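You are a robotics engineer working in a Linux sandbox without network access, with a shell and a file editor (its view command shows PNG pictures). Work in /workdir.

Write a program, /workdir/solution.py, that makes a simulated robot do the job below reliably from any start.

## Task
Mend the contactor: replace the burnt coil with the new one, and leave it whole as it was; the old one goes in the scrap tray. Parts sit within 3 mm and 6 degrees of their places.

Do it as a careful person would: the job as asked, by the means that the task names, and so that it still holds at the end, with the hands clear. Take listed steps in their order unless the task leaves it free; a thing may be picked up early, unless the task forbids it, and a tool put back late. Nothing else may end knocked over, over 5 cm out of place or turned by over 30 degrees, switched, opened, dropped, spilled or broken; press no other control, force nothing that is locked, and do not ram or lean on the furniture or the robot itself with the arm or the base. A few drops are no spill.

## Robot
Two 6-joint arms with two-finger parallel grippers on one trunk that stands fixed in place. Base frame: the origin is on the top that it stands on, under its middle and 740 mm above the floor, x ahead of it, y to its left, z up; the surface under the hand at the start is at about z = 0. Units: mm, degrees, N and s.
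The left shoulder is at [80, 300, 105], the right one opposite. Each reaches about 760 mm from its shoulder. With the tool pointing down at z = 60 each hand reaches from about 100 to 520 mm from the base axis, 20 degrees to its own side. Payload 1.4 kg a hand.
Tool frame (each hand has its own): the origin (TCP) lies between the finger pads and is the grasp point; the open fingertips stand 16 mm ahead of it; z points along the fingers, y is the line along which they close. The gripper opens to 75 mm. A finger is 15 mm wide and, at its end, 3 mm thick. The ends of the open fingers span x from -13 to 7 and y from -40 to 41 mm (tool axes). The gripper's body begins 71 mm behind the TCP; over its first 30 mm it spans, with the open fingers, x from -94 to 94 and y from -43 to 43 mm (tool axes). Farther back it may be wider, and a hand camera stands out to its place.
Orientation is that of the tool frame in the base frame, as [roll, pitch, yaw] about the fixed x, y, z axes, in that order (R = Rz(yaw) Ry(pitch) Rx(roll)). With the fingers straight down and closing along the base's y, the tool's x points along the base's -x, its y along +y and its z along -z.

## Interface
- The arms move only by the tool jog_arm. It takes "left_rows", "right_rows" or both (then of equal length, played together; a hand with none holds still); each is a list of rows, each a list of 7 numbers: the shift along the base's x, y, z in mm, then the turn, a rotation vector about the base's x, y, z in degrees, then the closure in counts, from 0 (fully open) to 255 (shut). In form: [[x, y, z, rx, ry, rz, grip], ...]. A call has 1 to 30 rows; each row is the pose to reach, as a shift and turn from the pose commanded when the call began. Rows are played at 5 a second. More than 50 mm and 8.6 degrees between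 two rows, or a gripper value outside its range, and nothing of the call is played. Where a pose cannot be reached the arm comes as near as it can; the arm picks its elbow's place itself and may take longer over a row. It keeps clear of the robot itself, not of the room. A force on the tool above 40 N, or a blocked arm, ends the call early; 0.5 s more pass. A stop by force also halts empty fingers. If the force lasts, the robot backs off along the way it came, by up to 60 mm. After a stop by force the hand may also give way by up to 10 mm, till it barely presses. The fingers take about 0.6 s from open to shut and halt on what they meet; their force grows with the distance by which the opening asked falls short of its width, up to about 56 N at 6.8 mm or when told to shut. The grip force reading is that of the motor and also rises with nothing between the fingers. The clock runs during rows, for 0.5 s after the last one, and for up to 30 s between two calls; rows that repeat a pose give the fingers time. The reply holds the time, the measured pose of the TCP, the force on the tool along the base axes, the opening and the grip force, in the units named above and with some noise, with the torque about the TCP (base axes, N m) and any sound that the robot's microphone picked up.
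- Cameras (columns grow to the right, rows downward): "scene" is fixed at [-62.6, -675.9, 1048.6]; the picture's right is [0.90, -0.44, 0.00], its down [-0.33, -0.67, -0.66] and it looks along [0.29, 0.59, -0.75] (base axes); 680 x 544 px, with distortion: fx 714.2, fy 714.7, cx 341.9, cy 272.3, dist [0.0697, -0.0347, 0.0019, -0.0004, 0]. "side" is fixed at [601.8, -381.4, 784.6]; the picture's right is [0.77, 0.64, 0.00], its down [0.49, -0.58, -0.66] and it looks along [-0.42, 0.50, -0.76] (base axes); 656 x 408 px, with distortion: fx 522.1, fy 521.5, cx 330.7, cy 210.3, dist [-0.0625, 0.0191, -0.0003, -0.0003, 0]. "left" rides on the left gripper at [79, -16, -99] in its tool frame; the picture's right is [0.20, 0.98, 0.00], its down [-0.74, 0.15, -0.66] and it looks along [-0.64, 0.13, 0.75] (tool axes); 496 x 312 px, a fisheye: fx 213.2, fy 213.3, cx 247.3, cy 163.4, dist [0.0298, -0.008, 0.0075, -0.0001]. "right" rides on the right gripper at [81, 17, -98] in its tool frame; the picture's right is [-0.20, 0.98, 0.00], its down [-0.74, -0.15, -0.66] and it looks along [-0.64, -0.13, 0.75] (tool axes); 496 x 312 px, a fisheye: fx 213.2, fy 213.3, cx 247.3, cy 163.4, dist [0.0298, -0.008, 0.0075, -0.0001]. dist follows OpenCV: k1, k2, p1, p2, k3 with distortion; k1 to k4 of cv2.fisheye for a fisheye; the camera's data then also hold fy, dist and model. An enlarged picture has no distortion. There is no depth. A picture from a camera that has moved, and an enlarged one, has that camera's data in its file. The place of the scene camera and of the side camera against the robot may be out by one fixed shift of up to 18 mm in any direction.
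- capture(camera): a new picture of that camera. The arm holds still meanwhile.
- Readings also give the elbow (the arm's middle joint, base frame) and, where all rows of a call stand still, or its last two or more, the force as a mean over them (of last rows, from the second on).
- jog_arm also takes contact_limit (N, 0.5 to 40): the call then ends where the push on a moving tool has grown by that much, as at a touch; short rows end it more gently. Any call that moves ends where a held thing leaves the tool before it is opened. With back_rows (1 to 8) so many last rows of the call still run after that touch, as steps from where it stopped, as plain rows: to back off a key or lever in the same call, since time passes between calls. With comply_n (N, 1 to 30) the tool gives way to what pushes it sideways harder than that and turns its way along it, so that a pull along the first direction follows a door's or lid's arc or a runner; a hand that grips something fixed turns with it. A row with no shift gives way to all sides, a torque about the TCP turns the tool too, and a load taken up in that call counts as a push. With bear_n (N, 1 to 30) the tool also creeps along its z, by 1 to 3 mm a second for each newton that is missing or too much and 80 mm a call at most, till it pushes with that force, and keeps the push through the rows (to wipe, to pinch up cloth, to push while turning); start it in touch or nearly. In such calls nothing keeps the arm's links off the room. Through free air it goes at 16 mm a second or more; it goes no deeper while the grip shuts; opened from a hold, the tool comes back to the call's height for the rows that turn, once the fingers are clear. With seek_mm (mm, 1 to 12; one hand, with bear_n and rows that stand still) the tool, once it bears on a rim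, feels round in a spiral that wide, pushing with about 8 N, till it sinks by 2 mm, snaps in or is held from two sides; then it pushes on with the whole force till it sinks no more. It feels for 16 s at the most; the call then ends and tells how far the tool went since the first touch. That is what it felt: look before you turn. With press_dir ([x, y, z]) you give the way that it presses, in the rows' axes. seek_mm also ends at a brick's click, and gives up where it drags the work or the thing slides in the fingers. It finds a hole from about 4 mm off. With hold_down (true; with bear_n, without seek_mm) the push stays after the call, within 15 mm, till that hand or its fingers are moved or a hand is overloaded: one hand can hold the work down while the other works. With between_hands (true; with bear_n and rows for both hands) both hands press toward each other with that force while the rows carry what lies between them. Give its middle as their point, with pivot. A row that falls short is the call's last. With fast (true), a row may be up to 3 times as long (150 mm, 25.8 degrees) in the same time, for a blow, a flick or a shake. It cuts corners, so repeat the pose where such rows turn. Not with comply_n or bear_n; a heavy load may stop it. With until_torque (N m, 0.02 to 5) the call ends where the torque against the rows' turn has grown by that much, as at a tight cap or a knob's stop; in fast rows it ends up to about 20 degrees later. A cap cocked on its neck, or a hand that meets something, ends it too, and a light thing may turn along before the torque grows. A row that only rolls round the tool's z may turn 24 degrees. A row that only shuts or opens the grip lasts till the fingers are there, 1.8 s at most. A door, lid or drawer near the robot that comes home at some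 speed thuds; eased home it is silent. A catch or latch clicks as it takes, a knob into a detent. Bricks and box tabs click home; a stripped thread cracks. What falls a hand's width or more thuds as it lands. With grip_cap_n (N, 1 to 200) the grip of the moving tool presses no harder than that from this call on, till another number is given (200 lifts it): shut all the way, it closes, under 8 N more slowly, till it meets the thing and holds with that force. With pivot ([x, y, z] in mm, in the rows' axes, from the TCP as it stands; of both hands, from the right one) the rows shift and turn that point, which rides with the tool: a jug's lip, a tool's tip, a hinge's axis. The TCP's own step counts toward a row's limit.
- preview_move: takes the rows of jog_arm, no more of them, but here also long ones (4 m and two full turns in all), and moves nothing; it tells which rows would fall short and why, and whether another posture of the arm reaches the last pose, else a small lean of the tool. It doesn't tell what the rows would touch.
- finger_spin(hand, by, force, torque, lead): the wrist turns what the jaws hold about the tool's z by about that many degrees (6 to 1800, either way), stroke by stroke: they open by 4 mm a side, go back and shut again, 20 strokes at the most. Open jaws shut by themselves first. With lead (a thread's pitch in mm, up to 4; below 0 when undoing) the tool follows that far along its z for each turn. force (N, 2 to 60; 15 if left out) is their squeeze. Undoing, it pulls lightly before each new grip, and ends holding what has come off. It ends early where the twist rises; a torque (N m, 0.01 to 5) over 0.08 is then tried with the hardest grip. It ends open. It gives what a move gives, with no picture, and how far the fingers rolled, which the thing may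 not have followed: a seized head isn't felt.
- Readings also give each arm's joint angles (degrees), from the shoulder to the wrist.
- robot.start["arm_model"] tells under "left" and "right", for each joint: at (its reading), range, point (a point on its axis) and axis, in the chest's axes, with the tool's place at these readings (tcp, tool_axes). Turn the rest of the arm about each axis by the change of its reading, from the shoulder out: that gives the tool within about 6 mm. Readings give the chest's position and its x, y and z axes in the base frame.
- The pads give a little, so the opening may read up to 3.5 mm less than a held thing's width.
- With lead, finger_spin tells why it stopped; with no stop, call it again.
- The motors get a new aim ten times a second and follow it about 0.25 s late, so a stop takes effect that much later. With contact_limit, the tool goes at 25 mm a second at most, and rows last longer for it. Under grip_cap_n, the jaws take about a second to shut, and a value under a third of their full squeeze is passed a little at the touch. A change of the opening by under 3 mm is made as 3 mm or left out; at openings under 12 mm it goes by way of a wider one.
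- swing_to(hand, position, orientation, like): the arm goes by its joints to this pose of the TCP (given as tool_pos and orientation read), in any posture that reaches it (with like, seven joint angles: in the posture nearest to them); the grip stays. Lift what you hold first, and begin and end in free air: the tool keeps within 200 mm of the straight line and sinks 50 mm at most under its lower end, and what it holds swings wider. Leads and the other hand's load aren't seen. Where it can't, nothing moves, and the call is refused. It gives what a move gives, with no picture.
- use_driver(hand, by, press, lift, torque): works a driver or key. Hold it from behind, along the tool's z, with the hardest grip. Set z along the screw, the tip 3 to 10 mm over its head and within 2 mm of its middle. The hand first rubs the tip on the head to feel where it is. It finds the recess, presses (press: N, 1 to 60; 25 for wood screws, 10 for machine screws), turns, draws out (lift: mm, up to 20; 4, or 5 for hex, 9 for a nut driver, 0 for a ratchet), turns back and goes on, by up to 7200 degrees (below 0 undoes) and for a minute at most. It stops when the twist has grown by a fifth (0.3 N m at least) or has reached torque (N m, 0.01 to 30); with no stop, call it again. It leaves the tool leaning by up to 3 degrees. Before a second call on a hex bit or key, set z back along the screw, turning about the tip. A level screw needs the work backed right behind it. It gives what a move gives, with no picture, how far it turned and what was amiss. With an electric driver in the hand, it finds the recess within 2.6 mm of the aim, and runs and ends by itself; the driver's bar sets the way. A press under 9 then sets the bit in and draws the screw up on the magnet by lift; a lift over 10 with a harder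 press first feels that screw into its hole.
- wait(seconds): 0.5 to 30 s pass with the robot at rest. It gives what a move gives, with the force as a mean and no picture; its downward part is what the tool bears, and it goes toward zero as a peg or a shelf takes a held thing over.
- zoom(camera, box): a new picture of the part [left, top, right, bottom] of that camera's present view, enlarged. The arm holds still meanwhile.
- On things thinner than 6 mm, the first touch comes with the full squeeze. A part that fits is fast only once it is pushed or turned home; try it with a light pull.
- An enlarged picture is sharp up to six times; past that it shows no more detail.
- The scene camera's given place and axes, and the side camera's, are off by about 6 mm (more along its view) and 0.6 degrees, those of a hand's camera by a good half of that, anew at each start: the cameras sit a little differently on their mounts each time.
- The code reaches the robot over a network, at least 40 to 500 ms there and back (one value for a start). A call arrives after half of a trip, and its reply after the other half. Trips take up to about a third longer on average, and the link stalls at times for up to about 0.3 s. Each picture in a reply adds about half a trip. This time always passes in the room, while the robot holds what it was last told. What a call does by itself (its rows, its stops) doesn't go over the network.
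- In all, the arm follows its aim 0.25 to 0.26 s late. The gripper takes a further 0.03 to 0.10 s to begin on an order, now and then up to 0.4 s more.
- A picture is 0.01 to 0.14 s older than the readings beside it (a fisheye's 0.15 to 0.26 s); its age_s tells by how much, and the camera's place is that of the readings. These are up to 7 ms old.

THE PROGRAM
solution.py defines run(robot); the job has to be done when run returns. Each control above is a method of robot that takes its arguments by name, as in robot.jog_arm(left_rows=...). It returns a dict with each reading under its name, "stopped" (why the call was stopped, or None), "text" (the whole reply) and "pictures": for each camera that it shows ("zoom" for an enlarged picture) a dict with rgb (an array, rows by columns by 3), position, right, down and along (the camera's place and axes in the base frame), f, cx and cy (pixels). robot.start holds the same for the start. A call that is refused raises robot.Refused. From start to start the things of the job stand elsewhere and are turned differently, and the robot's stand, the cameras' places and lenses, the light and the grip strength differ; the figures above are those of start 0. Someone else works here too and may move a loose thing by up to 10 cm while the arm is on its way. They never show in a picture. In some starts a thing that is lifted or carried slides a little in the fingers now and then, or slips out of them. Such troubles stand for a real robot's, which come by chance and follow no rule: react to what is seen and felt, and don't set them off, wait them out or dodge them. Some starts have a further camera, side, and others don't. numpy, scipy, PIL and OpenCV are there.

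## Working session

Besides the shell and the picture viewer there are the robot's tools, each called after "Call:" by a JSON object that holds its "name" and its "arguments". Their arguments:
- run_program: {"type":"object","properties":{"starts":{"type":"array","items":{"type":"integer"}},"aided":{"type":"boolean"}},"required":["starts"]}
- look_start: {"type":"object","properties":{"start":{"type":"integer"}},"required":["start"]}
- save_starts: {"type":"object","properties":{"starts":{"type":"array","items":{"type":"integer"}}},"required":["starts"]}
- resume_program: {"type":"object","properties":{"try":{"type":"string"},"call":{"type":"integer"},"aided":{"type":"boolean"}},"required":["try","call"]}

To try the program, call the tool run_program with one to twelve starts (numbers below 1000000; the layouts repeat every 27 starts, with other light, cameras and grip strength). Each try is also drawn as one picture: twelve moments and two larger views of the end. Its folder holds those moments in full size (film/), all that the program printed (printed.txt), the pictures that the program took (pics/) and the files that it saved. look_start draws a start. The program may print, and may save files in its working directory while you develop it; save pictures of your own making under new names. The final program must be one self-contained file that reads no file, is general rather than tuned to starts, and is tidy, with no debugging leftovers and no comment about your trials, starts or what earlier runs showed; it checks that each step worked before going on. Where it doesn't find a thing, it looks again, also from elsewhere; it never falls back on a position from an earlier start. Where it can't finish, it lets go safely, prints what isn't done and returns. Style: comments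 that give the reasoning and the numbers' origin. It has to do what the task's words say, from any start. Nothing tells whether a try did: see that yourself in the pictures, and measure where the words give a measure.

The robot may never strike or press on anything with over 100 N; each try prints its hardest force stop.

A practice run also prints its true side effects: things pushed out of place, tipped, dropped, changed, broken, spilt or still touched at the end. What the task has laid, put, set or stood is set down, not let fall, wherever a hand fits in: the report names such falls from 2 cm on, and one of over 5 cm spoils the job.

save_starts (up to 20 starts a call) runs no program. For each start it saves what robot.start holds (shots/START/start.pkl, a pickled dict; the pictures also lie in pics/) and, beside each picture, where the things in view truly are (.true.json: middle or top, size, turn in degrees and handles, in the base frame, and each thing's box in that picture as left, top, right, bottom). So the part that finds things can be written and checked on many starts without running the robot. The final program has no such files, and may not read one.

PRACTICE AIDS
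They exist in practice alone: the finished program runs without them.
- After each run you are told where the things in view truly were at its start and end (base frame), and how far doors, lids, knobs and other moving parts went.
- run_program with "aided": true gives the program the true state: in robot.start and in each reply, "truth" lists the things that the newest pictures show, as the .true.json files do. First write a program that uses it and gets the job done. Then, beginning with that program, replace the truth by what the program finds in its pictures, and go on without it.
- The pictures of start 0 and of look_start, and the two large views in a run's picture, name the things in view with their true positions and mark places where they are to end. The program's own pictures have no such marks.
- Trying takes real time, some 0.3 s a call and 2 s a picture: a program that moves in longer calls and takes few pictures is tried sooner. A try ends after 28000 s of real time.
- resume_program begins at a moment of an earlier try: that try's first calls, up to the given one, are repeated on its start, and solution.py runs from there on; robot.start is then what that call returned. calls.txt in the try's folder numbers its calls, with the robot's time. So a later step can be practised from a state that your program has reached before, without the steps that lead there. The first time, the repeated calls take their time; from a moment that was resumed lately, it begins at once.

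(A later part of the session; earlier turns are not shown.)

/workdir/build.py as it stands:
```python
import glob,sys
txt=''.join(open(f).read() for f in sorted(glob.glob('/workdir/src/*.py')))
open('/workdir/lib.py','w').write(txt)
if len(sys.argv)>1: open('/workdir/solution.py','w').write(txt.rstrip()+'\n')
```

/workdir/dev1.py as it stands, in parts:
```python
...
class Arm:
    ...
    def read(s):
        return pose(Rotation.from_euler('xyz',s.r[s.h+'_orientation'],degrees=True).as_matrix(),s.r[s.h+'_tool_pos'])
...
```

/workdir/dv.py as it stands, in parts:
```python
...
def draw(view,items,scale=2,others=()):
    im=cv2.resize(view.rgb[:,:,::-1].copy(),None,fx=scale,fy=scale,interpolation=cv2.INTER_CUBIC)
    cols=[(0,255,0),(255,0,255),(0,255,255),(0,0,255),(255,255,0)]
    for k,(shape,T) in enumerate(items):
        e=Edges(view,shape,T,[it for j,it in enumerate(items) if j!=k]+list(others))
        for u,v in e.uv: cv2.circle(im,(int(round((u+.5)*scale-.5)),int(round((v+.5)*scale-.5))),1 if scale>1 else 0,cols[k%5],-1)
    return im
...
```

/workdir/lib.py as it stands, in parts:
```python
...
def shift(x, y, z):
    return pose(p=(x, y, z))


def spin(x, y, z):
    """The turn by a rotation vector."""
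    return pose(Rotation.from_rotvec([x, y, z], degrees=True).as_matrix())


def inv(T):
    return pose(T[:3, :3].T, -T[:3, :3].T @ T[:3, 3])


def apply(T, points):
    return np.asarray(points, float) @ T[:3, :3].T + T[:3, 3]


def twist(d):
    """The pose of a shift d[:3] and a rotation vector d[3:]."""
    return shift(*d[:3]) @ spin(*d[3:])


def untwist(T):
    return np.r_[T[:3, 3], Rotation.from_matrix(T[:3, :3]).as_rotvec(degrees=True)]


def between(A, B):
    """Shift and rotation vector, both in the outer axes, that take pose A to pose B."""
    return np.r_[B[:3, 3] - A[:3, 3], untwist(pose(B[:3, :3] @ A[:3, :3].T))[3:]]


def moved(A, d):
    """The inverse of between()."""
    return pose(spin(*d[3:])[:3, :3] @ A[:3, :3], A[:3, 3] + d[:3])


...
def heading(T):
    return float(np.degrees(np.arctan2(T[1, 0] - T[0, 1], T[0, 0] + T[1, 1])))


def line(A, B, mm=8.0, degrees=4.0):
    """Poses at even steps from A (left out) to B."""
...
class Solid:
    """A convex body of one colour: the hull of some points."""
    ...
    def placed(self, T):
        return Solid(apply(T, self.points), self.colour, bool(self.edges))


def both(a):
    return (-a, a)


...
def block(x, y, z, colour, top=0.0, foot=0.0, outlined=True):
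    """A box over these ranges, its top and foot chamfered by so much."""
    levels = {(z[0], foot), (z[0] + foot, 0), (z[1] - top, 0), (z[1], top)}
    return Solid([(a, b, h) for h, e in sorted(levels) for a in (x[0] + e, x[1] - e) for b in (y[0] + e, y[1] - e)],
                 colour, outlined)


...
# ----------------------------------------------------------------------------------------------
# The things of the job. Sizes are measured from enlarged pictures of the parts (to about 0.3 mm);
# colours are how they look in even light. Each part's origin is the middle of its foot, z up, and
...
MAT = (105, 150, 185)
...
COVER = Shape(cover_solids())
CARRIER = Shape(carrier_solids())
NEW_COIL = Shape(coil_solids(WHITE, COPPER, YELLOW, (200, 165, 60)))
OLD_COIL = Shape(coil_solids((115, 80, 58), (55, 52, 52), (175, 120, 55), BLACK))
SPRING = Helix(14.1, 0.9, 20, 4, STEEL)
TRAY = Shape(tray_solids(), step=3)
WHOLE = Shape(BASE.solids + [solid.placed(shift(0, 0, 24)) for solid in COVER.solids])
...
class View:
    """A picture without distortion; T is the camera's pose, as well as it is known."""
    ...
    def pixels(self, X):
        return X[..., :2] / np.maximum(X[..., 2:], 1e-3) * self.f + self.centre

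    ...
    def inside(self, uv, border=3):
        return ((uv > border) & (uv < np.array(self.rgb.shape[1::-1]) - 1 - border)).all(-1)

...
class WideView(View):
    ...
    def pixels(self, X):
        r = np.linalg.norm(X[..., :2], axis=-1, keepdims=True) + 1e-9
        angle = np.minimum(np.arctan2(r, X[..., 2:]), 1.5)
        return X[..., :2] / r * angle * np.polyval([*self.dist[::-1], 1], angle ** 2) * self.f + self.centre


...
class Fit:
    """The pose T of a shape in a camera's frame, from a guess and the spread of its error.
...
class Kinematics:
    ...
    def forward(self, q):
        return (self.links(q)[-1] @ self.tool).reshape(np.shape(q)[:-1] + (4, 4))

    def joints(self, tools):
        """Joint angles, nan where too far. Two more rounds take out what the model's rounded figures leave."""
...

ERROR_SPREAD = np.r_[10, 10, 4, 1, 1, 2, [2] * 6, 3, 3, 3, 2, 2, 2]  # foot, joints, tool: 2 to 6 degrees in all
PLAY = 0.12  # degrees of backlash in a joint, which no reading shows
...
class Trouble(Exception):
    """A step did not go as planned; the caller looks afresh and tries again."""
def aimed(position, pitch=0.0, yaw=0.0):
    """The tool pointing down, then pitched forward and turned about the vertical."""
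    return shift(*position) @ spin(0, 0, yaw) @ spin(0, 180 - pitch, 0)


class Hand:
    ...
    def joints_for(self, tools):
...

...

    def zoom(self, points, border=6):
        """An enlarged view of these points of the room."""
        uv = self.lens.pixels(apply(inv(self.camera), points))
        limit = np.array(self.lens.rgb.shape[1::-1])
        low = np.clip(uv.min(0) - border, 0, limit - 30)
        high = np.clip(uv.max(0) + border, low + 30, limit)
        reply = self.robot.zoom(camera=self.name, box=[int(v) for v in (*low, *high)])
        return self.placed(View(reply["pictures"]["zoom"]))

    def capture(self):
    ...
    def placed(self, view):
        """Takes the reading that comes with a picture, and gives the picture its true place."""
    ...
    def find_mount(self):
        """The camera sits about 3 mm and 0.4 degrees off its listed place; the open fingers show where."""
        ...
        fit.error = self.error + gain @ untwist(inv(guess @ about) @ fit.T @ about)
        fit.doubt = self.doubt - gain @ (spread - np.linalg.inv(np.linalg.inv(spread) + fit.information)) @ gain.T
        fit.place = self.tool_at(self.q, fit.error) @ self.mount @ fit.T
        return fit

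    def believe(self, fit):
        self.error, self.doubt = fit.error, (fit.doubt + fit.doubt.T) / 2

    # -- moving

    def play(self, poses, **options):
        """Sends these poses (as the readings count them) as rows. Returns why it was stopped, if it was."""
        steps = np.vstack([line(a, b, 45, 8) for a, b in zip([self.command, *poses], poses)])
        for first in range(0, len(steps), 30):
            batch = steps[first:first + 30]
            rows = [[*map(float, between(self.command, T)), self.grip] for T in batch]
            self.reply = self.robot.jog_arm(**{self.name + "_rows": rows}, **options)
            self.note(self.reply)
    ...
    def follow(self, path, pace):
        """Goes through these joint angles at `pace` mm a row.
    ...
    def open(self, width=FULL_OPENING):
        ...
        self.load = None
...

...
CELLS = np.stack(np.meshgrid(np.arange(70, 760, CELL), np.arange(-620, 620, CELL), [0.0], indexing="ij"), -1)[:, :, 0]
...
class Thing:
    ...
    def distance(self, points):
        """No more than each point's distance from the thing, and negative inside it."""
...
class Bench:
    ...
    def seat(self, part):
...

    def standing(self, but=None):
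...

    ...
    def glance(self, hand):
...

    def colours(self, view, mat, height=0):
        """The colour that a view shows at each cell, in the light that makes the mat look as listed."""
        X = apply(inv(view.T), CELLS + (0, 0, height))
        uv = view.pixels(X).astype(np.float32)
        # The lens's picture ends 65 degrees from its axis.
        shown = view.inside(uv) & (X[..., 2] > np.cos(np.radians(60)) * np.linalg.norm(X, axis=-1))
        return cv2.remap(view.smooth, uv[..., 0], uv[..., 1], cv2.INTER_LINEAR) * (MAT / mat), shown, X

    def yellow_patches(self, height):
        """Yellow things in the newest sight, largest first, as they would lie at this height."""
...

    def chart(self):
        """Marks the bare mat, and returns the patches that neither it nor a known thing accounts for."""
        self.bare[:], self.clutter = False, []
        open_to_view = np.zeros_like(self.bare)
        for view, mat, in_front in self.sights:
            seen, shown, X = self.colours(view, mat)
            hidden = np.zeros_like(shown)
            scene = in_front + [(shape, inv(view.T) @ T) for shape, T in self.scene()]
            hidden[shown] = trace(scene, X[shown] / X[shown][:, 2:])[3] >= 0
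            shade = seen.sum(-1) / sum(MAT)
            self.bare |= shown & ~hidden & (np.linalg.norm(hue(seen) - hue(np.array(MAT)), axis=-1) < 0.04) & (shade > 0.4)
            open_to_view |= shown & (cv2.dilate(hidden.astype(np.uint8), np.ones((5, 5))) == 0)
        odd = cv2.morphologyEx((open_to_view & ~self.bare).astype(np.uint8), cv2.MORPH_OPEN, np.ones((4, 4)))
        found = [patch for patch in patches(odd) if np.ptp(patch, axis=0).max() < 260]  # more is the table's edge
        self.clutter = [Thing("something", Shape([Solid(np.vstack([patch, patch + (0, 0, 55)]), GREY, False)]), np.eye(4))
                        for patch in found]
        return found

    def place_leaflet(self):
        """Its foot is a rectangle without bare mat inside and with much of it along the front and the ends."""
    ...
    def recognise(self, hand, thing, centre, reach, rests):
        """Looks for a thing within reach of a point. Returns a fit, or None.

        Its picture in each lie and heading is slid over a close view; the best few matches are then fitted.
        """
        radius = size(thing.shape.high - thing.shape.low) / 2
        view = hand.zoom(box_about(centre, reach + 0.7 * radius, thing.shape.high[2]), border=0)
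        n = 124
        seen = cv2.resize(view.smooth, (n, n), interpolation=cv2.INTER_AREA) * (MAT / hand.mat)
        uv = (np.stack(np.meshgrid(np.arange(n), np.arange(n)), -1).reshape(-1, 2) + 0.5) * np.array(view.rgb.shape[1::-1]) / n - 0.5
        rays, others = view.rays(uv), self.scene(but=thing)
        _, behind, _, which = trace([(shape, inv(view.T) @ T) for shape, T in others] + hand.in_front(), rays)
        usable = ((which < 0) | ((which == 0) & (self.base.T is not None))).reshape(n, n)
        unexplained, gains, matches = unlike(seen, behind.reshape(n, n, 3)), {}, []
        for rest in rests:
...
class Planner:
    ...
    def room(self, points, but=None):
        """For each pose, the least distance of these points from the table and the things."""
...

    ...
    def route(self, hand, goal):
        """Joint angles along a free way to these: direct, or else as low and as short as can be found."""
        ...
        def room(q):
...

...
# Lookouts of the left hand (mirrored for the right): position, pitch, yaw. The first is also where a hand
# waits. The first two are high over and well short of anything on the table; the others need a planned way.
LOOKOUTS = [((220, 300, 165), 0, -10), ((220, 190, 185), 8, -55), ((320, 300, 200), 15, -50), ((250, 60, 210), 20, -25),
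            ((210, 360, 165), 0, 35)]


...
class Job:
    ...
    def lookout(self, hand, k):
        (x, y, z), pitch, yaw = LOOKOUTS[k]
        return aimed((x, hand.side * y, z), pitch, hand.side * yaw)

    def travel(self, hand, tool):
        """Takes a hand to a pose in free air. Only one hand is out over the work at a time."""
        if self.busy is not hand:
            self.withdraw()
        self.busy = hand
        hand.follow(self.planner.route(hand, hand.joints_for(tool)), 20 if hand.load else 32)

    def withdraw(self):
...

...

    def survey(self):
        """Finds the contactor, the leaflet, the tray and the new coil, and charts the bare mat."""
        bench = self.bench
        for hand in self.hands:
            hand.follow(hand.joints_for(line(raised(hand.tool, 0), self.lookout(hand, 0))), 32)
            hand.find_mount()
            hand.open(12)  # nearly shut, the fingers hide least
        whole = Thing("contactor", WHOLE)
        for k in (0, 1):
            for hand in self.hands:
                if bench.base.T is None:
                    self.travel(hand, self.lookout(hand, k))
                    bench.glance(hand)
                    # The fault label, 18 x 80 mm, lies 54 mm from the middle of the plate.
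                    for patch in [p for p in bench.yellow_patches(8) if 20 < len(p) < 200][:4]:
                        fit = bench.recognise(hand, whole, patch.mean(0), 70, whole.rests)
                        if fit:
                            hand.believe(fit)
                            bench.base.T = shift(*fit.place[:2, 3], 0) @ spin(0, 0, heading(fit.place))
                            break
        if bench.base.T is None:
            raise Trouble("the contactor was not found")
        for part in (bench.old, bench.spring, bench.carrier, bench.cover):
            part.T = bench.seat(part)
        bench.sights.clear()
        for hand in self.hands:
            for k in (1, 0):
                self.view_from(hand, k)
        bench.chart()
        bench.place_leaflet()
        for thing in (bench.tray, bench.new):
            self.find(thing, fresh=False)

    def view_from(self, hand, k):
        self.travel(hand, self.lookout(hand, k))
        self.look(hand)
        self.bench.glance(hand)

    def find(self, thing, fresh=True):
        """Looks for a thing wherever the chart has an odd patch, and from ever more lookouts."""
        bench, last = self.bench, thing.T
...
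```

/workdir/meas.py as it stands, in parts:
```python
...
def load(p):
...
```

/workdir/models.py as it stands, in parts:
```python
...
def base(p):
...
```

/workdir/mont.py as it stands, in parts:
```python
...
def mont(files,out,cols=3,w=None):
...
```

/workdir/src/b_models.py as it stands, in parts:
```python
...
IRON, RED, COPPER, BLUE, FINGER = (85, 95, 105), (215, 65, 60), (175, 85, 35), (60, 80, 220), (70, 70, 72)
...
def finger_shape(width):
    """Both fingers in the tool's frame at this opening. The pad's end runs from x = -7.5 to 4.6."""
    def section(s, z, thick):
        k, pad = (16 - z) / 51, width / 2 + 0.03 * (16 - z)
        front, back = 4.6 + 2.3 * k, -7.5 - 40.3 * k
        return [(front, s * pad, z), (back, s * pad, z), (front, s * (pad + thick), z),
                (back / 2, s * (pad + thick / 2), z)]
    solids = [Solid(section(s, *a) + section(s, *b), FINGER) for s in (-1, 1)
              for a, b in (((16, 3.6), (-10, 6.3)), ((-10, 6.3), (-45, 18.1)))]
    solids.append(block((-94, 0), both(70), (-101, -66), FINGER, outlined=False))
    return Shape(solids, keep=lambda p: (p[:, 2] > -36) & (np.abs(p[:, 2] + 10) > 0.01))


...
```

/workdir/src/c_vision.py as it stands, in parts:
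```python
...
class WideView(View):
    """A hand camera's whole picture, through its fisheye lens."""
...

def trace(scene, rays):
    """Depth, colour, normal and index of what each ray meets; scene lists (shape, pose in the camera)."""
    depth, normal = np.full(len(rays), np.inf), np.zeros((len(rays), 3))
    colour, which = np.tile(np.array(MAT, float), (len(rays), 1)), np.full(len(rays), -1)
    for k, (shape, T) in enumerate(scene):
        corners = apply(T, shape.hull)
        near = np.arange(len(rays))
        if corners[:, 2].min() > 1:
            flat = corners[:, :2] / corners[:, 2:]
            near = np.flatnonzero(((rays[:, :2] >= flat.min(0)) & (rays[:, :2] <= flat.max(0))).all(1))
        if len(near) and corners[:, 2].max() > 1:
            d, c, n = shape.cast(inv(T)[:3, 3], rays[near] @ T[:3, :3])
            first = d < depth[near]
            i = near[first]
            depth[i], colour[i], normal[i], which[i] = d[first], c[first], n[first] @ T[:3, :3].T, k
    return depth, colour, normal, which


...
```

```bash
cd /workdir && python3 mont.py v/a.png 3 496 runs/011_start1/chart.png $(ls runs/011_start2/pics/0[0-3]*_{left,right}.png | sed -n 3,10p)
```

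```text
(no output)
```

View /workdir/v/a.png

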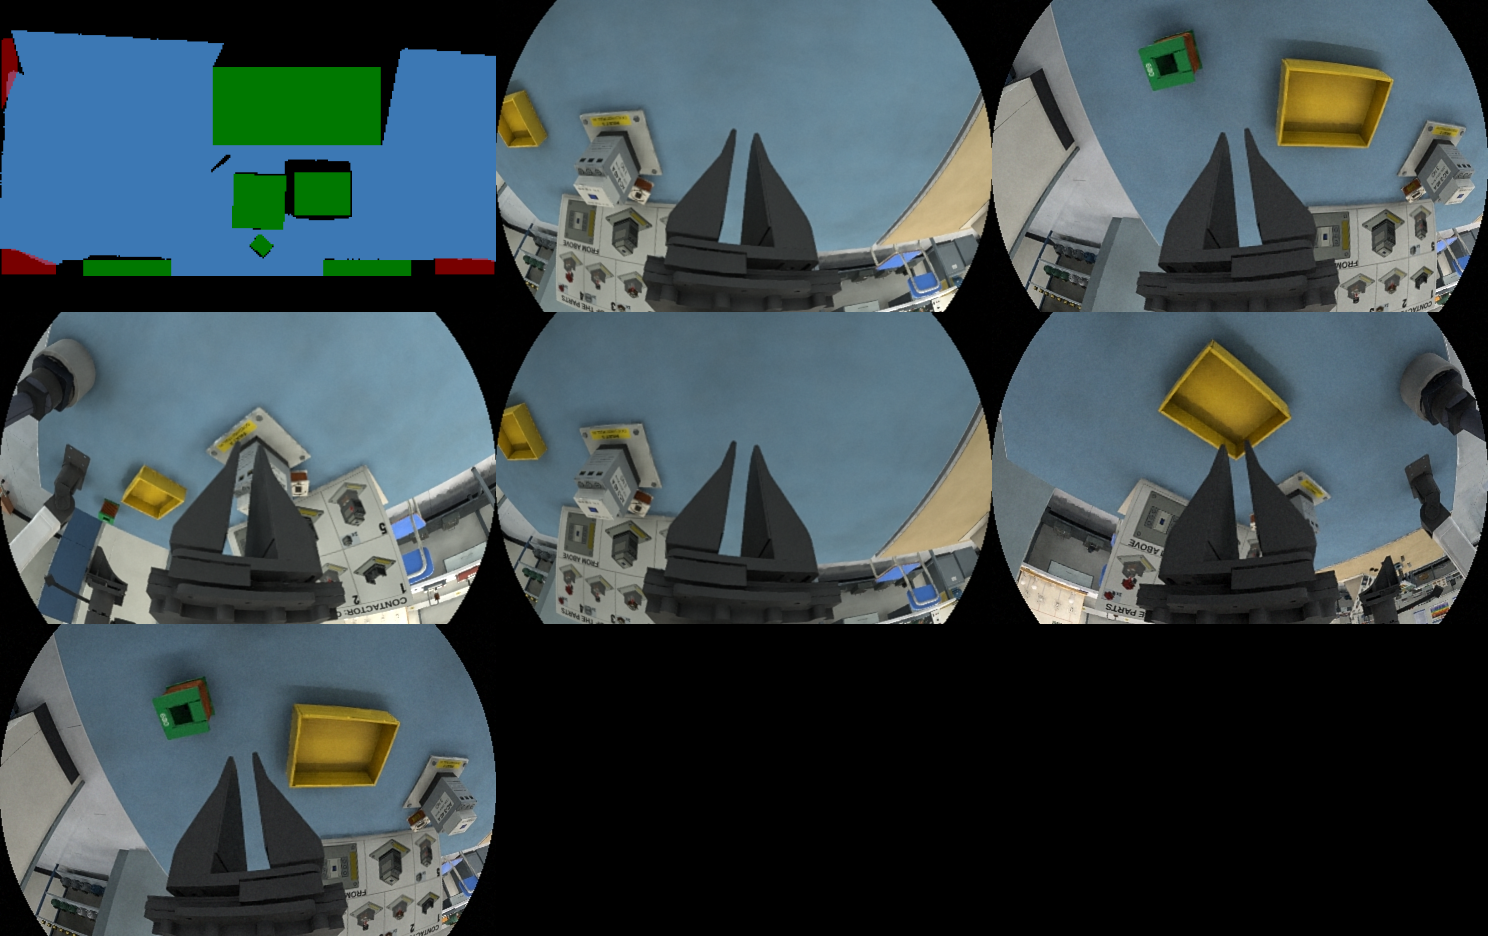

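```bash
cd /workdir && python3 - <<'EOF'
import re
def sub(f,a,b):
    s=open(f).read();assert a in s,(f,a);open(f,'w').write(s.replace(a,b))
sub('src/c_vision.py','''        return X[..., :2] / r * angle * np.polyval([*self.dist[::-1], 1], angle ** 2) * self.f + self.centre
''','''        return X[..., :2] / r * self.radius(angle) + self.centre

    def radius(self, angle):
        return self.f * angle * np.polyval([*self.dist[::-1], 1], angle ** 2)

    def rays(self, uv):
        angles, r = np.linspace(0, 1.5, 100), np.linalg.norm(uv - self.centre, axis=1)[:, None] + 1e-9
        return np.c_[(uv - self.centre) / r * np.tan(np.interp(r, self.radius(angles), angles)), np.ones(len(uv))]

    def shows(self, X):
        """The lens's round picture ends about 65 degrees from its axis, and is poor beyond 60."""
        return self.inside(self.pixels(X)) & (X[..., 2] > 0.5 * np.linalg.norm(X, axis=-1))

    def box_for(self, X):
        """The box to enlarge so that these points show, as far as they lie within the lens's angle.

        The enlargement is the undistorted square round the box's corners, which is much wider than the
        box towards the lens's rim. So the box is drawn in for as long as that square holds the points.
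        """
        flat = X[:, :2] / np.maximum(X[:, 2:], 1e-3)
        flat /= np.maximum(np.linalg.norm(flat, axis=1)[:, None] / np.tan(np.radians(62)), 1)
        uv, limit = self.pixels(np.c_[flat, np.ones(len(flat))]), np.array(self.rgb.shape[1::-1])
        low = np.clip(uv.min(0) - 4, 0, limit - 30)
        box = np.array([low, np.clip(uv.max(0) + 4, low + 30, limit)])
        for _ in range(12):
            smaller = box + 0.04 * (box[::-1] - box)
            corners = self.rays(np.array([(u, v) for u in smaller[:, 0] for v in smaller[:, 1]]))[:, :2]
            middle = (corners.min(0) + corners.max(0)) / 2
            if np.abs(flat - middle).max() > 0.48 * np.ptp(corners, axis=0).max():
                break
            box = smaller
        return [int(round(v)) for v in box.ravel()]
''')
sub('src/e_hand.py','''    def zoom(self, points, border=6):
        """An enlarged view of these points of the room."""
        uv = self.lens.pixels(apply(inv(self.camera), points))
        limit = np.array(self.lens.rgb.shape[1::-1])
        low = np.clip(uv.min(0) - border, 0, limit - 30)
        high = np.clip(uv.max(0) + border, low + 30, limit)
        reply = self.robot.zoom(camera=self.name, box=[int(v) for v in (*low, *high)])
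        return self.placed(View(reply["pictures"]["zoom"]))
''','''    def zoom(self, points):
        """An enlarged view of these points of the room."""
        box = self.lens.box_for(apply(inv(self.camera), points))
        return self.placed(View(self.robot.zoom(camera=self.name, box=box)["pictures"]["zoom"]))

    def faces(self, point):
        return bool(self.lens.shows(apply(inv(self.camera), point)))
''')
sub('src/e_hand.py','ERROR_SPREAD = np.r_[10, 10, 4, 1, 1, 2, [2] * 6','ERROR_SPREAD = np.r_[4, 4, 4, 1, 1, 1, [2] * 6')
sub('src/e_hand.py','''    # -- moving
''','''    def anchor(self, move):
        """Moves the hand's idea of the room along the table, and leaves that much open till the next sight."""
        self.error[:6] = untwist(move @ twist(self.error[:6]))
        self.doubt[:6, :6] += np.diag(np.square([15, 15, 0, 0, 0, 2]))

    # -- moving
''')
sub('src/f_bench.py','''        # The lens's picture ends 65 degrees from its axis.
        shown = view.inside(uv) & (X[..., 2] > np.cos(np.radians(60)) * np.linalg.norm(X, axis=-1))
        return cv2.remap(view.smooth, uv[..., 0], uv[..., 1], cv2.INTER_LINEAR) * (MAT / mat), shown, X
''','''        return cv2.remap(view.smooth, uv[..., 0], uv[..., 1], cv2.INTER_LINEAR) * (MAT / mat), view.shows(X), X
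''')
sub('src/f_bench.py',', border=0)',')')
s=open('src/h_job.py').read()
a=s.index('    def survey(self):');b=s.index('    def view_from')
s=s[:a]+'''    def survey(self):
        """Finds the contactor, the leaflet, the tray and the new coil, and charts the bare mat."""
        bench = self.bench
        for hand in self.hands:
            hand.follow(hand.arm.joints(line(hand.read, hand.arm.forward(self.lookout(hand, 0)))), 32)
            hand.find_mount()
            hand.open(12)  # nearly shut, the fingers hide least
        places = [self.find_contactor(hand) for hand in self.hands]
        # Each hand errs in its own way. The room's frame is laid halfway, and both hands are tied to it.
        middle = moved(places[0], between(*places) / 2)
        bench.base.T = shift(*middle[:2, 3], 0) @ spin(0, 0, heading(middle))
        for hand, place in zip(self.hands, places):
            hand.anchor(bench.base.T @ spin(0, 0, -heading(place)) @ shift(*-place[:2, 3], 0))
        for part in (bench.old, bench.spring, bench.carrier, bench.cover):
            part.T = bench.seat(part)
        bench.sights.clear()
        for hand in self.hands:
            for k in (0, 1):
                self.view_from(hand, k)
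        self.withdraw()
        bench.chart()
        bench.place_leaflet()
        for thing in (bench.tray, bench.new):
            self.find(thing, fresh=False)

    def find_contactor(self, hand):
        """Its fault label, 18 x 80 mm of yellow, gives it away; so do the leaflet's drawings, till they are fitted."""
        bench, whole = self.bench, Thing("contactor", WHOLE)
        for k in SAFE_LOOKOUTS:
            self.travel(hand, self.lookout(hand, k))
            bench.glance(hand)
            labels = [patch.mean(0) for patch in bench.yellow_patches(8) if 15 < len(patch) < 250]
            for label in sorted(labels, key=size)[:4]:
                fit = bench.recognise(hand, whole, label, 80, whole.rests)
                if fit:
                    hand.believe(fit)
                    return fit.place
        raise Trouble("the contactor was not found")

'''+s[b:]
s=s.replace('''        return aimed((x, hand.side * y, z), pitch, hand.side * yaw)
''','''        return hand.arm.joints(aimed((x, hand.side * y, z), pitch, hand.side * yaw))
''').replace('''    def travel(self, hand, tool):
        """Takes a hand to a pose in free air.''','''    def travel(self, hand, q):
        """Takes a hand to a posture in free air.''').replace('self.planner.route(hand, hand.joints_for(tool))','self.planner.route(hand, q)')
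s=s.replace('''# waits. The first two are high over and well short of anything on the table; the others need a planned way.
LOOKOUTS = [((220, 300, 165), 0, -10), ((220, 190, 185), 8, -55), ((320, 300, 200), 15, -50), ((250, 60, 210), 20, -25),
            ((210, 360, 165), 0, 35)]
''','''# waits. The first three are over 5 cm above the contactor and short of the leaflet, wherever those stand.
LOOKOUTS = [((220, 300, 165), 0, -25), ((230, 150, 190), 8, -10), ((220, 190, 185), 8, -60),
            ((340, 300, 200), 15, -55), ((210, 360, 165), 0, 35)]
SAFE_LOOKOUTS = range(3)
''')
open('src/h_job.py','w').write(s)
EOF
cat > dev2.py <<'EOF'
import sys,pickle,time,os,glob;sys.path.insert(0,'/workdir')
import lib
from lib import *
from dv import draw,mont
np.set_printoptions(precision=2,suppress=True,linewidth=220)
LOG=[None];N=[0];CALLS=[];FITS=[];T0=[0]
def log(*a):
    if LOG[0]: print(f'[{N[0]}]',*a,file=LOG[0],flush=True)
NAMES={id(getattr(lib,n)):n for n in 'BASE COVER CARRIER NEW_COIL OLD_COIL SPRING TRAY WHOLE'.split()}
def lean_reply(r):
    r=dict(r);r['pictures']={k:{a:b for a,b in p.items() if a!='rgb'} for k,p in r.get('pictures',{}).items()};return r
class Spy:
    def __init__(s,rb):
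        s.rb,s.start,s.Refused=rb,rb.start,rb.Refused;LOG[0]=open('log.txt','w')
    def __getattr__(s,name):
        f=getattr(s.rb,name)
        def g(**k):
            try: r=f(**k)
            except s.Refused as e: log('!! REFUSED',name,e,str(k)[:300]);raise
            N[0]+=1;CALLS.append((name,k,lean_reply(r)));T0[0]=r.get('time',T0[0])
            extra=[l for l in r['text'].split('\n') if 'sound' in l or 'hear' in l]
            if r['stopped'] or extra: log(f'!! {name}',r['stopped'],extra)
            return r
        return g
    def dump(s): pickle.dump((lean_reply(s.start),CALLS),open('calls.pkl','wb'))
class End(BaseException): pass
class Replay:
    class Refused(Exception): pass
    def __init__(s,d,until=10**9,out=None):
        s.start,s.calls=pickle.load(open(d+'/calls.pkl','rb'));s.until=until;N[0]=0;LOG[0]=out;FITS.clear()
        rd=lambda f:cv2.imread(f)[:,:,::-1].copy()
        for c,p in s.start['pictures'].items(): p['rgb']=rd(f'{d}/pics/000_{c}.png')
        s.files=[f for f in sorted(glob.glob(d+'/pics/*.png'),key=lambda f:int(os.path.basename(f).split('_')[0])) if '/000_' not in f];s.rd=rd
    def __getattr__(s,name):
        def g(**k):
            if N[0]>=min(len(s.calls),s.until) or s.calls[N[0]][0]!=name: raise End()
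            r=lean_reply(s.calls[N[0]][2]);N[0]+=1
            for p in r['pictures'].values(): p['rgb']=s.rd(s.files.pop(0))
            return r
        return g
KEEP=[False]
_fit=Fit.__init__
def fit(self,view,shape,guess,spread,others=(),about=np.eye(4),wide=1):
    _fit(self,view,shape,guess,spread,others,about,wide)
    n=NAMES.get(id(shape),'fingers')
    log(f'    fit {n} q={self.quality:.2f} n={self.count} f={view.f:.0f} d={untwist(inv(guess)@self.T).round(1)}')
    if KEEP[0]: FITS.append(dict(call=N[0],name=n,view=view,shape=shape,guess=guess,T=self.T,q=self.quality,spread=spread,about=about,wide=wide,others=others))
Fit.__init__=fit
def show(f,scale=1,guess=False):
    im=draw(f['view'],[(f['shape'],f['guess' if guess else 'T'])],scale,f['others'])
    cv2.putText(im,f"{f['call']} {f['name']} {f['q']:.2f}",(4,16),0,.55,(0,0,255),2);return im
def chartpic(b,name=None):
    im=np.zeros(b.bare.shape+(3,),np.uint8);im[b.bare]=(180,120,60)
    for t in b.standing():
        m=t.distance(CELLS+(0,0,max(2,t.T[2,3]+1)))<0
        im[m]=im[m]//2+np.array((0,0,120) if t.name=='something' else (0,120,0),np.uint8)
    im=cv2.resize(im[::-1,::-1],None,fx=2,fy=2,interpolation=cv2.INTER_NEAREST)
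    if name: cv2.imwrite(name,im)
    return im
EOF
python3 build.py
cat > solution.py <<'EOF'
import sys;sys.path.insert(0,'/workdir')
from dev2 import *
def run(robot):
    spy=Spy(robot);j=Job(spy);t=time.process_time()
    try: j.survey()
    except Trouble as e: print('TROUBLE',e)
    finally: spy.dump()
    chartpic(j.bench,'chart.png')
    print([(t.name[:5],*t.middle[:2].round().tolist(),round(heading(t.T)-90)) for t in j.bench.standing() if t.name[:3] in('bas','scr','lea','new')],round(time.process_time()-t))
EOF
```

```text
(no output)
```

Call:
{"name": "run_program", "arguments": {"starts": [2,4,5,13,15,17]}}

```text
start 2: the program ran to its end; ended at 40 s after 32 calls; force stops 0; side effects: none; picture: runs/012_start2/film.png
truly, at the start (base frame, mm): new coil middle [449.0, 88.0, 16.0], turned 144.0 degrees; contactor cover middle [350.0, 80.0, 69.0], turned -90.0 degrees; scrap tray top [263.0, -184.0, 3.0], turned -90.0 degrees; scrap tray middle [263.0, -184.0, 18.0], turned -90.0 degrees; green coil middle [200.0, -380.0, 25.0], turned 9.0 degrees; leaflet middle [603.0, 7.0, 133.0], turned -90.0 degrees
truly, at the end (base frame, mm): new coil middle [449.0, 88.0, 16.0], turned 144.0 degrees; contactor cover middle [350.0, 80.0, 69.0], turned -90.0 degrees; scrap tray top [263.0, -184.0, 3.0], turned -90.0 degrees; green coil middle [200.0, -380.0, 25.0], turned 9.0 degrees; scrap tray middle [263.0, -184.0, 18.0], turned -90.0 degrees
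[('base', 362.0, 95.0, -88), ('scrap', 290.0, -178.0, 2), ('leafl', 625.0, 23.0, -88), ('new c', 468.0, 109.0, -35)] 9

start 4: the program ran to its end; ended at 41 s after 33 calls; force stops 0; side effects: none; picture: runs/012_start4/film.png
truly, at the start (base frame, mm): new coil middle [250.0, 79.0, 16.0], turned -160.0 degrees; contactor cover middle [300.0, -70.0, 69.0], turned -90.0 degrees; scrap tray top [468.0, -320.0, 3.0], turned -100.0 degrees; scrap tray middle [468.0, -320.0, 18.0], turned -100.0 degrees; leaflet middle [504.0, 12.0, 133.0], turned -99.0 degrees; green coil middle [150.0, -530.0, 25.0], turned 9.0 degrees
truly, at the end (base frame, mm): new coil middle [250.0, 79.0, 16.0], turned -160.0 degrees; contactor cover middle [300.0, -70.0, 69.0], turned -90.0 degrees; scrap tray top [468.0, -320.0, 3.0], turned -100.0 degrees; green coil middle [150.0, -530.0, 25.0], turned 9.0 degrees; scrap tray middle [468.0, -320.0, 18.0], turned -100.0 degrees; leaflet middle [504.0, 12.0, 133.0], turned -99.0 degrees
[('base', 296.0, -46.0, -88), ('scrap', 479.0, -293.0, -9), ('leafl', 504.0, 40.0, -98), ('new c', 247.0, 105.0, 21)] 9

start 5: the program ran to its end; ended at 91 s after 90 calls; force stops 0; side effects: none; picture: runs/012_start5/film.png
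truly, at the start (base frame, mm): new coil middle [454.0, -113.0, 16.0], turned 166.0 degrees; contactor cover middle [350.0, 30.0, 69.0], turned -90.0 degrees; scrap tray top [273.0, -230.0, 3.0], turned -124.0 degrees; scrap tray middle [273.0, -230.0, 18.0], turned -124.0 degrees; green coil middle [200.0, -430.0, 25.0], turned 9.0 degrees; leaflet middle [620.0, 111.0, 133.0], turned -92.0 degrees
truly, at the end (base frame, mm): new coil middle [454.0, -113.0, 16.0], turned 166.0 degrees; contactor cover middle [350.0, 30.0, 69.0], turned -90.0 degrees; scrap tray top [273.0, -230.0, 3.0], turned -124.0 degrees; green coil middle [200.0, -430.0, 25.0], turned 9.0 degrees; scrap tray middle [273.0, -230.0, 18.0], turned -124.0 degrees; leaflet middle [620.0, 111.0, 133.0], turned -92.0 degrees
TROUBLE the new coil was not found
[('base', 334.0, 50.0, -134), ('scrap', 479.0, -191.0, 11), ('leafl', -3.0, 385.0, -80)] 23

start 13: the program ran to its end; ended at 37 s after 32 calls; force stops 0; side effects: none; picture: runs/012_start13/film.png
truly, at the start (base frame, mm): new coil middle [437.0, 80.0, 16.0], turned 6.0 degrees; contactor cover middle [350.0, 80.0, 69.0], turned -90.0 degrees; scrap tray top [298.0, -142.0, 3.0], turned -67.0 degrees; scrap tray middle [298.0, -142.0, 18.0], turned -67.0 degrees; green coil middle [200.0, -380.0, 25.0], turned 9.0 degrees; leaflet middle [615.0, 168.0, 133.0], turned -91.0 degrees
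truly, at the end (base frame, mm): new coil middle [437.0, 80.0, 16.0], turned 6.0 degrees; contactor cover middle [350.0, 80.0, 69.0], turned -90.0 degrees; scrap tray top [298.0, -142.0, 3.0], turned -67.0 degrees; green coil middle [200.0, -380.0, 25.0], turned 9.0 degrees; scrap tray middle [298.0, -142.0, 18.0], turned -67.0 degrees; leaflet middle [615.0, 168.0, 133.0], turned -91.0 degrees
[('base', 362.0, 104.0, -88), ('scrap', 323.0, -126.0, 25), ('leafl', 630.0, 212.0, -89), ('new c', 456.0, 110.0, 8)] 9

start 15: the program ran to its end; ended at 36 s after 34 calls; force stops 0; side effects: none; picture: runs/012_start15/film.png
truly, at the start (base frame, mm): new coil middle [273.0, 35.0, 16.0], turned 122.0 degrees; contactor cover middle [350.0, -70.0, 69.0], turned -90.0 degrees; scrap tray top [317.0, -212.0, 3.0], turned -88.0 degrees; scrap tray middle [317.0, -212.0, 18.0], turned -88.0 degrees; leaflet middle [589.0, -162.0, 133.0], turned -86.0 degrees; green coil middle [200.0, -530.0, 25.0], turned 9.0 degrees
truly, at the end (base frame, mm): new coil middle [273.0, 35.0, 16.0], turned 122.0 degrees; contactor cover middle [350.0, -70.0, 69.0], turned -90.0 degrees; scrap tray top [317.0, -212.0, 3.0], turned -88.0 degrees; scrap tray middle [317.0, -212.0, 18.0], turned -88.0 degrees; green coil middle [200.0, -530.0, 25.0], turned 9.0 degrees; leaflet middle [589.0, -162.0, 133.0], turned -86.0 degrees
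[('base', 363.0, -84.0, -91), ('scrap', 331.0, -226.0, 1), ('leafl', 609.0, -202.0, -87), ('new c', 295.0, 30.0, -60)] 10

start 17: the program ran to its end; ended at 48 s after 32 calls; force stops 0; side effects: none; picture: runs/012_start17/film.png
truly, at the start (base frame, mm): new coil middle [322.0, 100.0, 16.0], turned 112.0 degrees; contactor cover middle [350.0, -20.0, 69.0], turned -90.0 degrees; scrap tray top [311.0, -299.0, 3.0], turned -69.0 degrees; scrap tray middle [311.0, -299.0, 18.0], turned -69.0 degrees; leaflet middle [532.0, 43.0, 133.0], turned -93.0 degrees; green coil middle [200.0, -480.0, 25.0], turned 9.0 degrees
truly, at the end (base frame, mm): new coil middle [322.0, 100.0, 16.0], turned 112.0 degrees; contactor cover middle [350.0, -20.0, 69.0], turned -90.0 degrees; scrap tray top [311.0, -299.0, 3.0], turned -69.0 degrees; scrap tray middle [311.0, -299.0, 18.0], turned -69.0 degrees; green coil middle [200.0, -480.0, 25.0], turned 9.0 degrees; leaflet middle [532.0, 43.0, 133.0], turned -93.0 degrees
[('base', 352.0, -29.0, -91), ('scrap', 315.0, -311.0, 21), ('leafl', 544.0, 25.0, -93), ('new c', 332.0, 97.0, -69)] 9
```

```bash
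cd /workdir; for d in runs/012_*; do echo $d $(grep -E "WHOLE|BASE|TRAY|COIL|fingers" $d/log.txt | awk '{print $1 substr($3,1,1) substr($4,3)}' | tr '\n' ' '); done; python3 mont.py v/a.png 3 496 runs/012_*/chart.png
```

```text
runs/012_start13 [2]f0.71 [5]f0.60 [9]W0.91 [9]W0.58 [9]W0.91 [9]W0.92 [13]W0.85 [13]W0.85 [13]W0.55 [13]W0.56 [16]B0.98 [19]B0.93 [23]B0.89 [26]B0.83 [30]T0.99 [30]T0.99 [30]T0.99 [30]T0.48 [32]N0.91 [32]N0.91 [32]N0.91 [32]N0.60
runs/012_start15 [2]f0.98 [5]f0.48 [9]W0.77 [9]W0.76 [9]W0.46 [9]W0.63 [14]W0.57 [14]W0.83 [14]W0.62 [14]W0.48 [17]B0.86 [20]B0.84 [24]B0.85 [27]B0.88 [32]T0.98 [32]T0.99 [32]T0.99 [32]T0.49 [34]N0.83 [34]N0.82 [34]N0.83 [34]N0.49
runs/012_start17 [2]f0.84 [5]f0.73 [9]W0.54 [9]W0.50 [9]W0.87 [9]W0.80 [13]W0.85 [13]W0.85 [13]W0.85 [13]W0.74 [16]B0.97 [19]B0.92 [23]B0.98 [26]B0.96 [30]T0.99 [30]T0.99 [30]T0.99 [30]T0.59 [32]N0.94 [32]N0.94 [32]N0.94 [32]N0.94
runs/012_start2 [2]f0.74 [5]f0.61 [9]W0.89 [9]W0.89 [9]W0.50 [9]W0.89 [13]W0.90 [13]W0.53 [13]W0.66 [13]W0.63 [16]B0.99 [19]B0.80 [23]B0.97 [26]B0.84 [30]T0.99 [30]T0.99 [30]T0.99 [30]T0.52 [32]N0.50 [32]N0.50 [32]N0.41 [32]N0.34
runs/012_start4 [2]f0.92 [5]f0.71 [9]W0.86 [9]W0.87 [9]W0.44 [9]W0.87 [13]W0.90 [13]W0.89 [13]W0.90 [13]W0.56 [16]B0.99 [19]B0.88 [23]B0.99 [26]B0.91 [31]T0.83 [31]T0.82 [31]T0.55 [31]T0.83 [33]N0.93 [33]N0.93 [33]N0.93 [33]N0.93
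runs/012_start5 [2]f0.87 [5]f0.55 [9]W0.65 [9]W0.95 [9]W0.95 [9]W0.95 [13]W0.58 [13]W0.51 [16]B0.98 [19]B0.94 [23]B0.48 [26]B0.69 [31]T0.93 [31]T0.93 [31]T0.64 [31]T0.93 [35]N0.05 [35]N0.28 [35]N0.11 [35]N0.12 [41]N0.07 [41]N0.07 [41]N0.24 [41]N0.02 [45]N0.06 [45]N0.31 [45]N0.13 [45]N0.15 [51]N0.09 [51]N0.03 [51]N0.08 [51]N0.05 [53]B0.97 [57]B0.49 [65]B0.86 [69]B0.44 [77]B0.96 [81]B1.00 [86]N0.02 [86]N0.03 [86]N0.03 [86]N0.09 [90]N0.16 [90]N0.33 [90]N0.19 [90]N0.13
```

View /workdir/v/a.png

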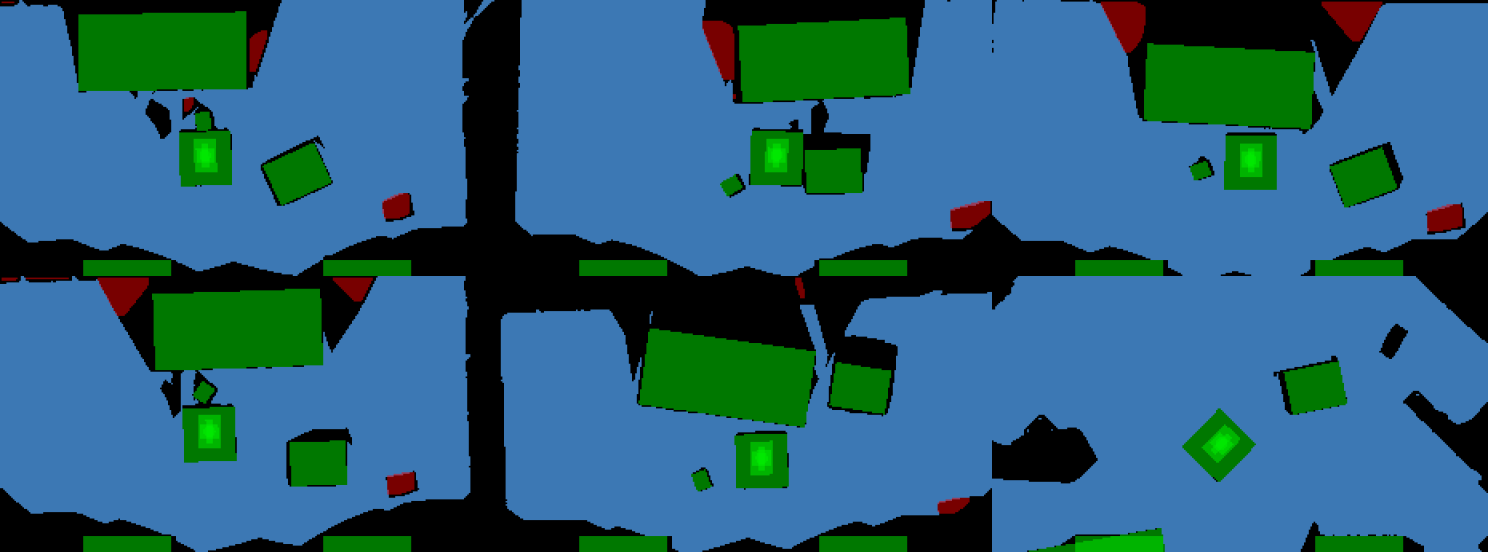

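```bash
cd /workdir && cat > rp.py <<'EOF'
"""python3 rp.py run calls... : replays a run and draws the best fit of each shape at these calls"""
import sys;from dev2 import *
import dev2
KEEP[0]=True
calls=[int(c) for c in sys.argv[2:]]
rb=Replay(sys.argv[1],max(calls));j=Job(rb)
try: (j.run if hasattr(j,'run') else j.survey)()
except (End,Trouble) as e: print('end',N[0],repr(e))
ims=[]
for c in calls:
    F=[f for f in FITS if f['call']==c]
    for n in dict.fromkeys(f['name'] for f in F): ims.append(show(max((f for f in F if f['name']==n),key=lambda f:f['q'])))
mont(ims,'v/a.png',min(3,len(ims)))
EOF
python3 rp.py runs/012_start5 13 23; cp v/a.png v/b.png; python3 rp.py runs/012_start2 32; python3 mont.py v/c.png 2 0 v/b.png v/a.png; python3 -c "
import cv2;i=cv2.imread('v/c.png');cv2.imwrite('v/c.png',i[:,:1488])"
```

```text
end 23 End()
```

View /workdir/v/c.png

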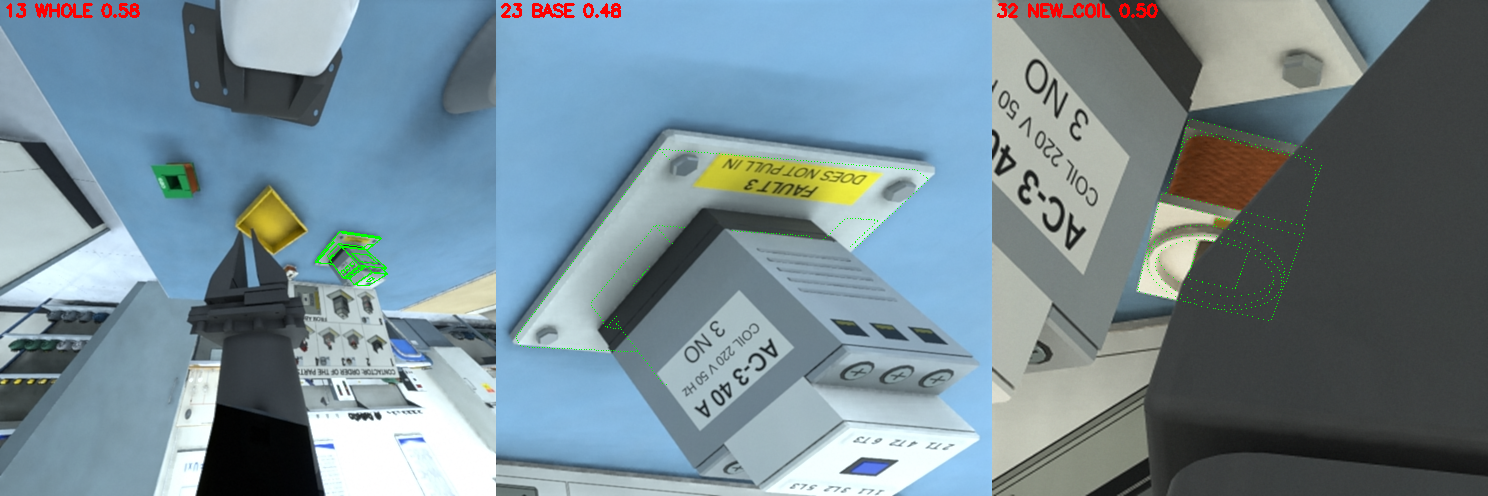

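```bash
cd /workdir && cat > ed.py <<'EOF'
def sub(f,a,b):
    f='/workdir/src/'+f;s=open(f).read();assert s.count(a)==1,(f,s.count(a),a);open(f,'w').write(s.replace(a,b))
def cut(f,a,b,new):
    """replaces from marker a up to marker b"""
    f='/workdir/src/'+f;s=open(f).read();assert s.count(a)==1,(f,s.count(a),a);i=s.index(a);j=s.index(b,i+1) if b else len(s);open(f,'w').write(s[:i]+new+s[j:])
EOF
python3 - <<'EOF'
from ed import *
cut('c_vision.py','    def box_for(self, X):','def trace(','''    def box_for(self, X):
        """The box to enlarge so that these points show, as far as they lie within the lens's angle.

        An enlargement is the undistorted square round the box's corners, which towards the lens's rim is
        much wider than the box. So the box's sides are moved till its corners span just the points.
        """
        def sides(span):
            (left, top), (right, bottom), (x, y) = *span, span.mean(0)
            uv = self.pixels(np.array([(left, y, 1), (x, top, 1), (right, y, 1), (x, bottom, 1)]))
            return uv[range(4), [0, 1, 0, 1]].reshape(2, 2)
        flat = X[:, :2] / np.maximum(X[:, 2:], 1e-3)
        flat /= np.maximum(np.linalg.norm(flat, axis=1)[:, None] / np.tan(np.radians(60)), 1)
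        wanted = sides(np.array([flat.min(0), flat.max(0)])) + [[-5], [5]]
        box, limit = wanted.copy(), np.array(self.rgb.shape[1::-1])
        for _ in range(20):
            corners = self.rays(np.array([(u, v) for u in box[:, 0] for v in box[:, 1]]))[:, :2]
            box += 0.4 * (wanted - sides(np.array([corners.min(0), corners.max(0)])))
            low = np.clip(np.minimum(box[0], box.mean(0) - 12), 0, limit - 24)
            box = np.array([low, np.clip(box[1], low + 24, limit)])
        return [int(round(v)) for v in box.ravel()]


''')
sub('b_models.py','''    solids.append(block((-94, 0), both(70), (-101, -66), FINGER, outlined=False))
''','''    solids += [Solid(section(s, -45, 18.1) + section(s, -55, 24) + section(s, -66, 20), FINGER, False) for s in (-1, 1)]
    solids.append(block((-94, 0), both(70), (-101, -66), FINGER, outlined=False))
''')
EOF
python3 build.py; cat > t15.py <<'EOF'
from dev2 import *
ims=[]
def ov(view,hand,w):
    n=496;uv=np.stack(np.meshgrid(np.arange(view.rgb.shape[1]),np.arange(view.rgb.shape[0])),-1).reshape(-1,2).astype(float)
    m=(trace([(finger_shape(w),inv(hand.mount))],view.rays(uv))[3]>=0).reshape(view.rgb.shape[:2]).astype(np.uint8)
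    im=cv2.resize(view.rgb[:,:,::-1],None,fx=2,fy=2,interpolation=cv2.INTER_CUBIC);im=np.clip(im*1.3,0,255).astype(np.uint8)
    c,_=cv2.findContours(cv2.resize(m*255,None,fx=2,fy=2)//128,cv2.RETR_LIST,cv2.CHAIN_APPROX_NONE);cv2.drawContours(im,c,-1,(0,255,0),1);return im[220:,150:850]
rb=Replay('runs/012_start2',20);j=Job(rb)
try: j.survey()
except End: pass
for h in j.hands: ims.append(ov(h.lens,h,75))
ims.append(ov(j.bench.sights[0][0],j.hands[0],12))
ims.append(ov(WideView(load('runs/012_start2/pics/'+[f for f in sorted(os.listdir('runs/012_start2/pics')) if f.endswith('right.png')][1][:-4])),j.hands[1],12))
mont(ims,'v/a.png',2)
EOF
sed -i 's/^from dv import draw,mont/from dv import draw,mont,load,plot/' dev2.py; python3 t15.py
```

```text
(no output)
```

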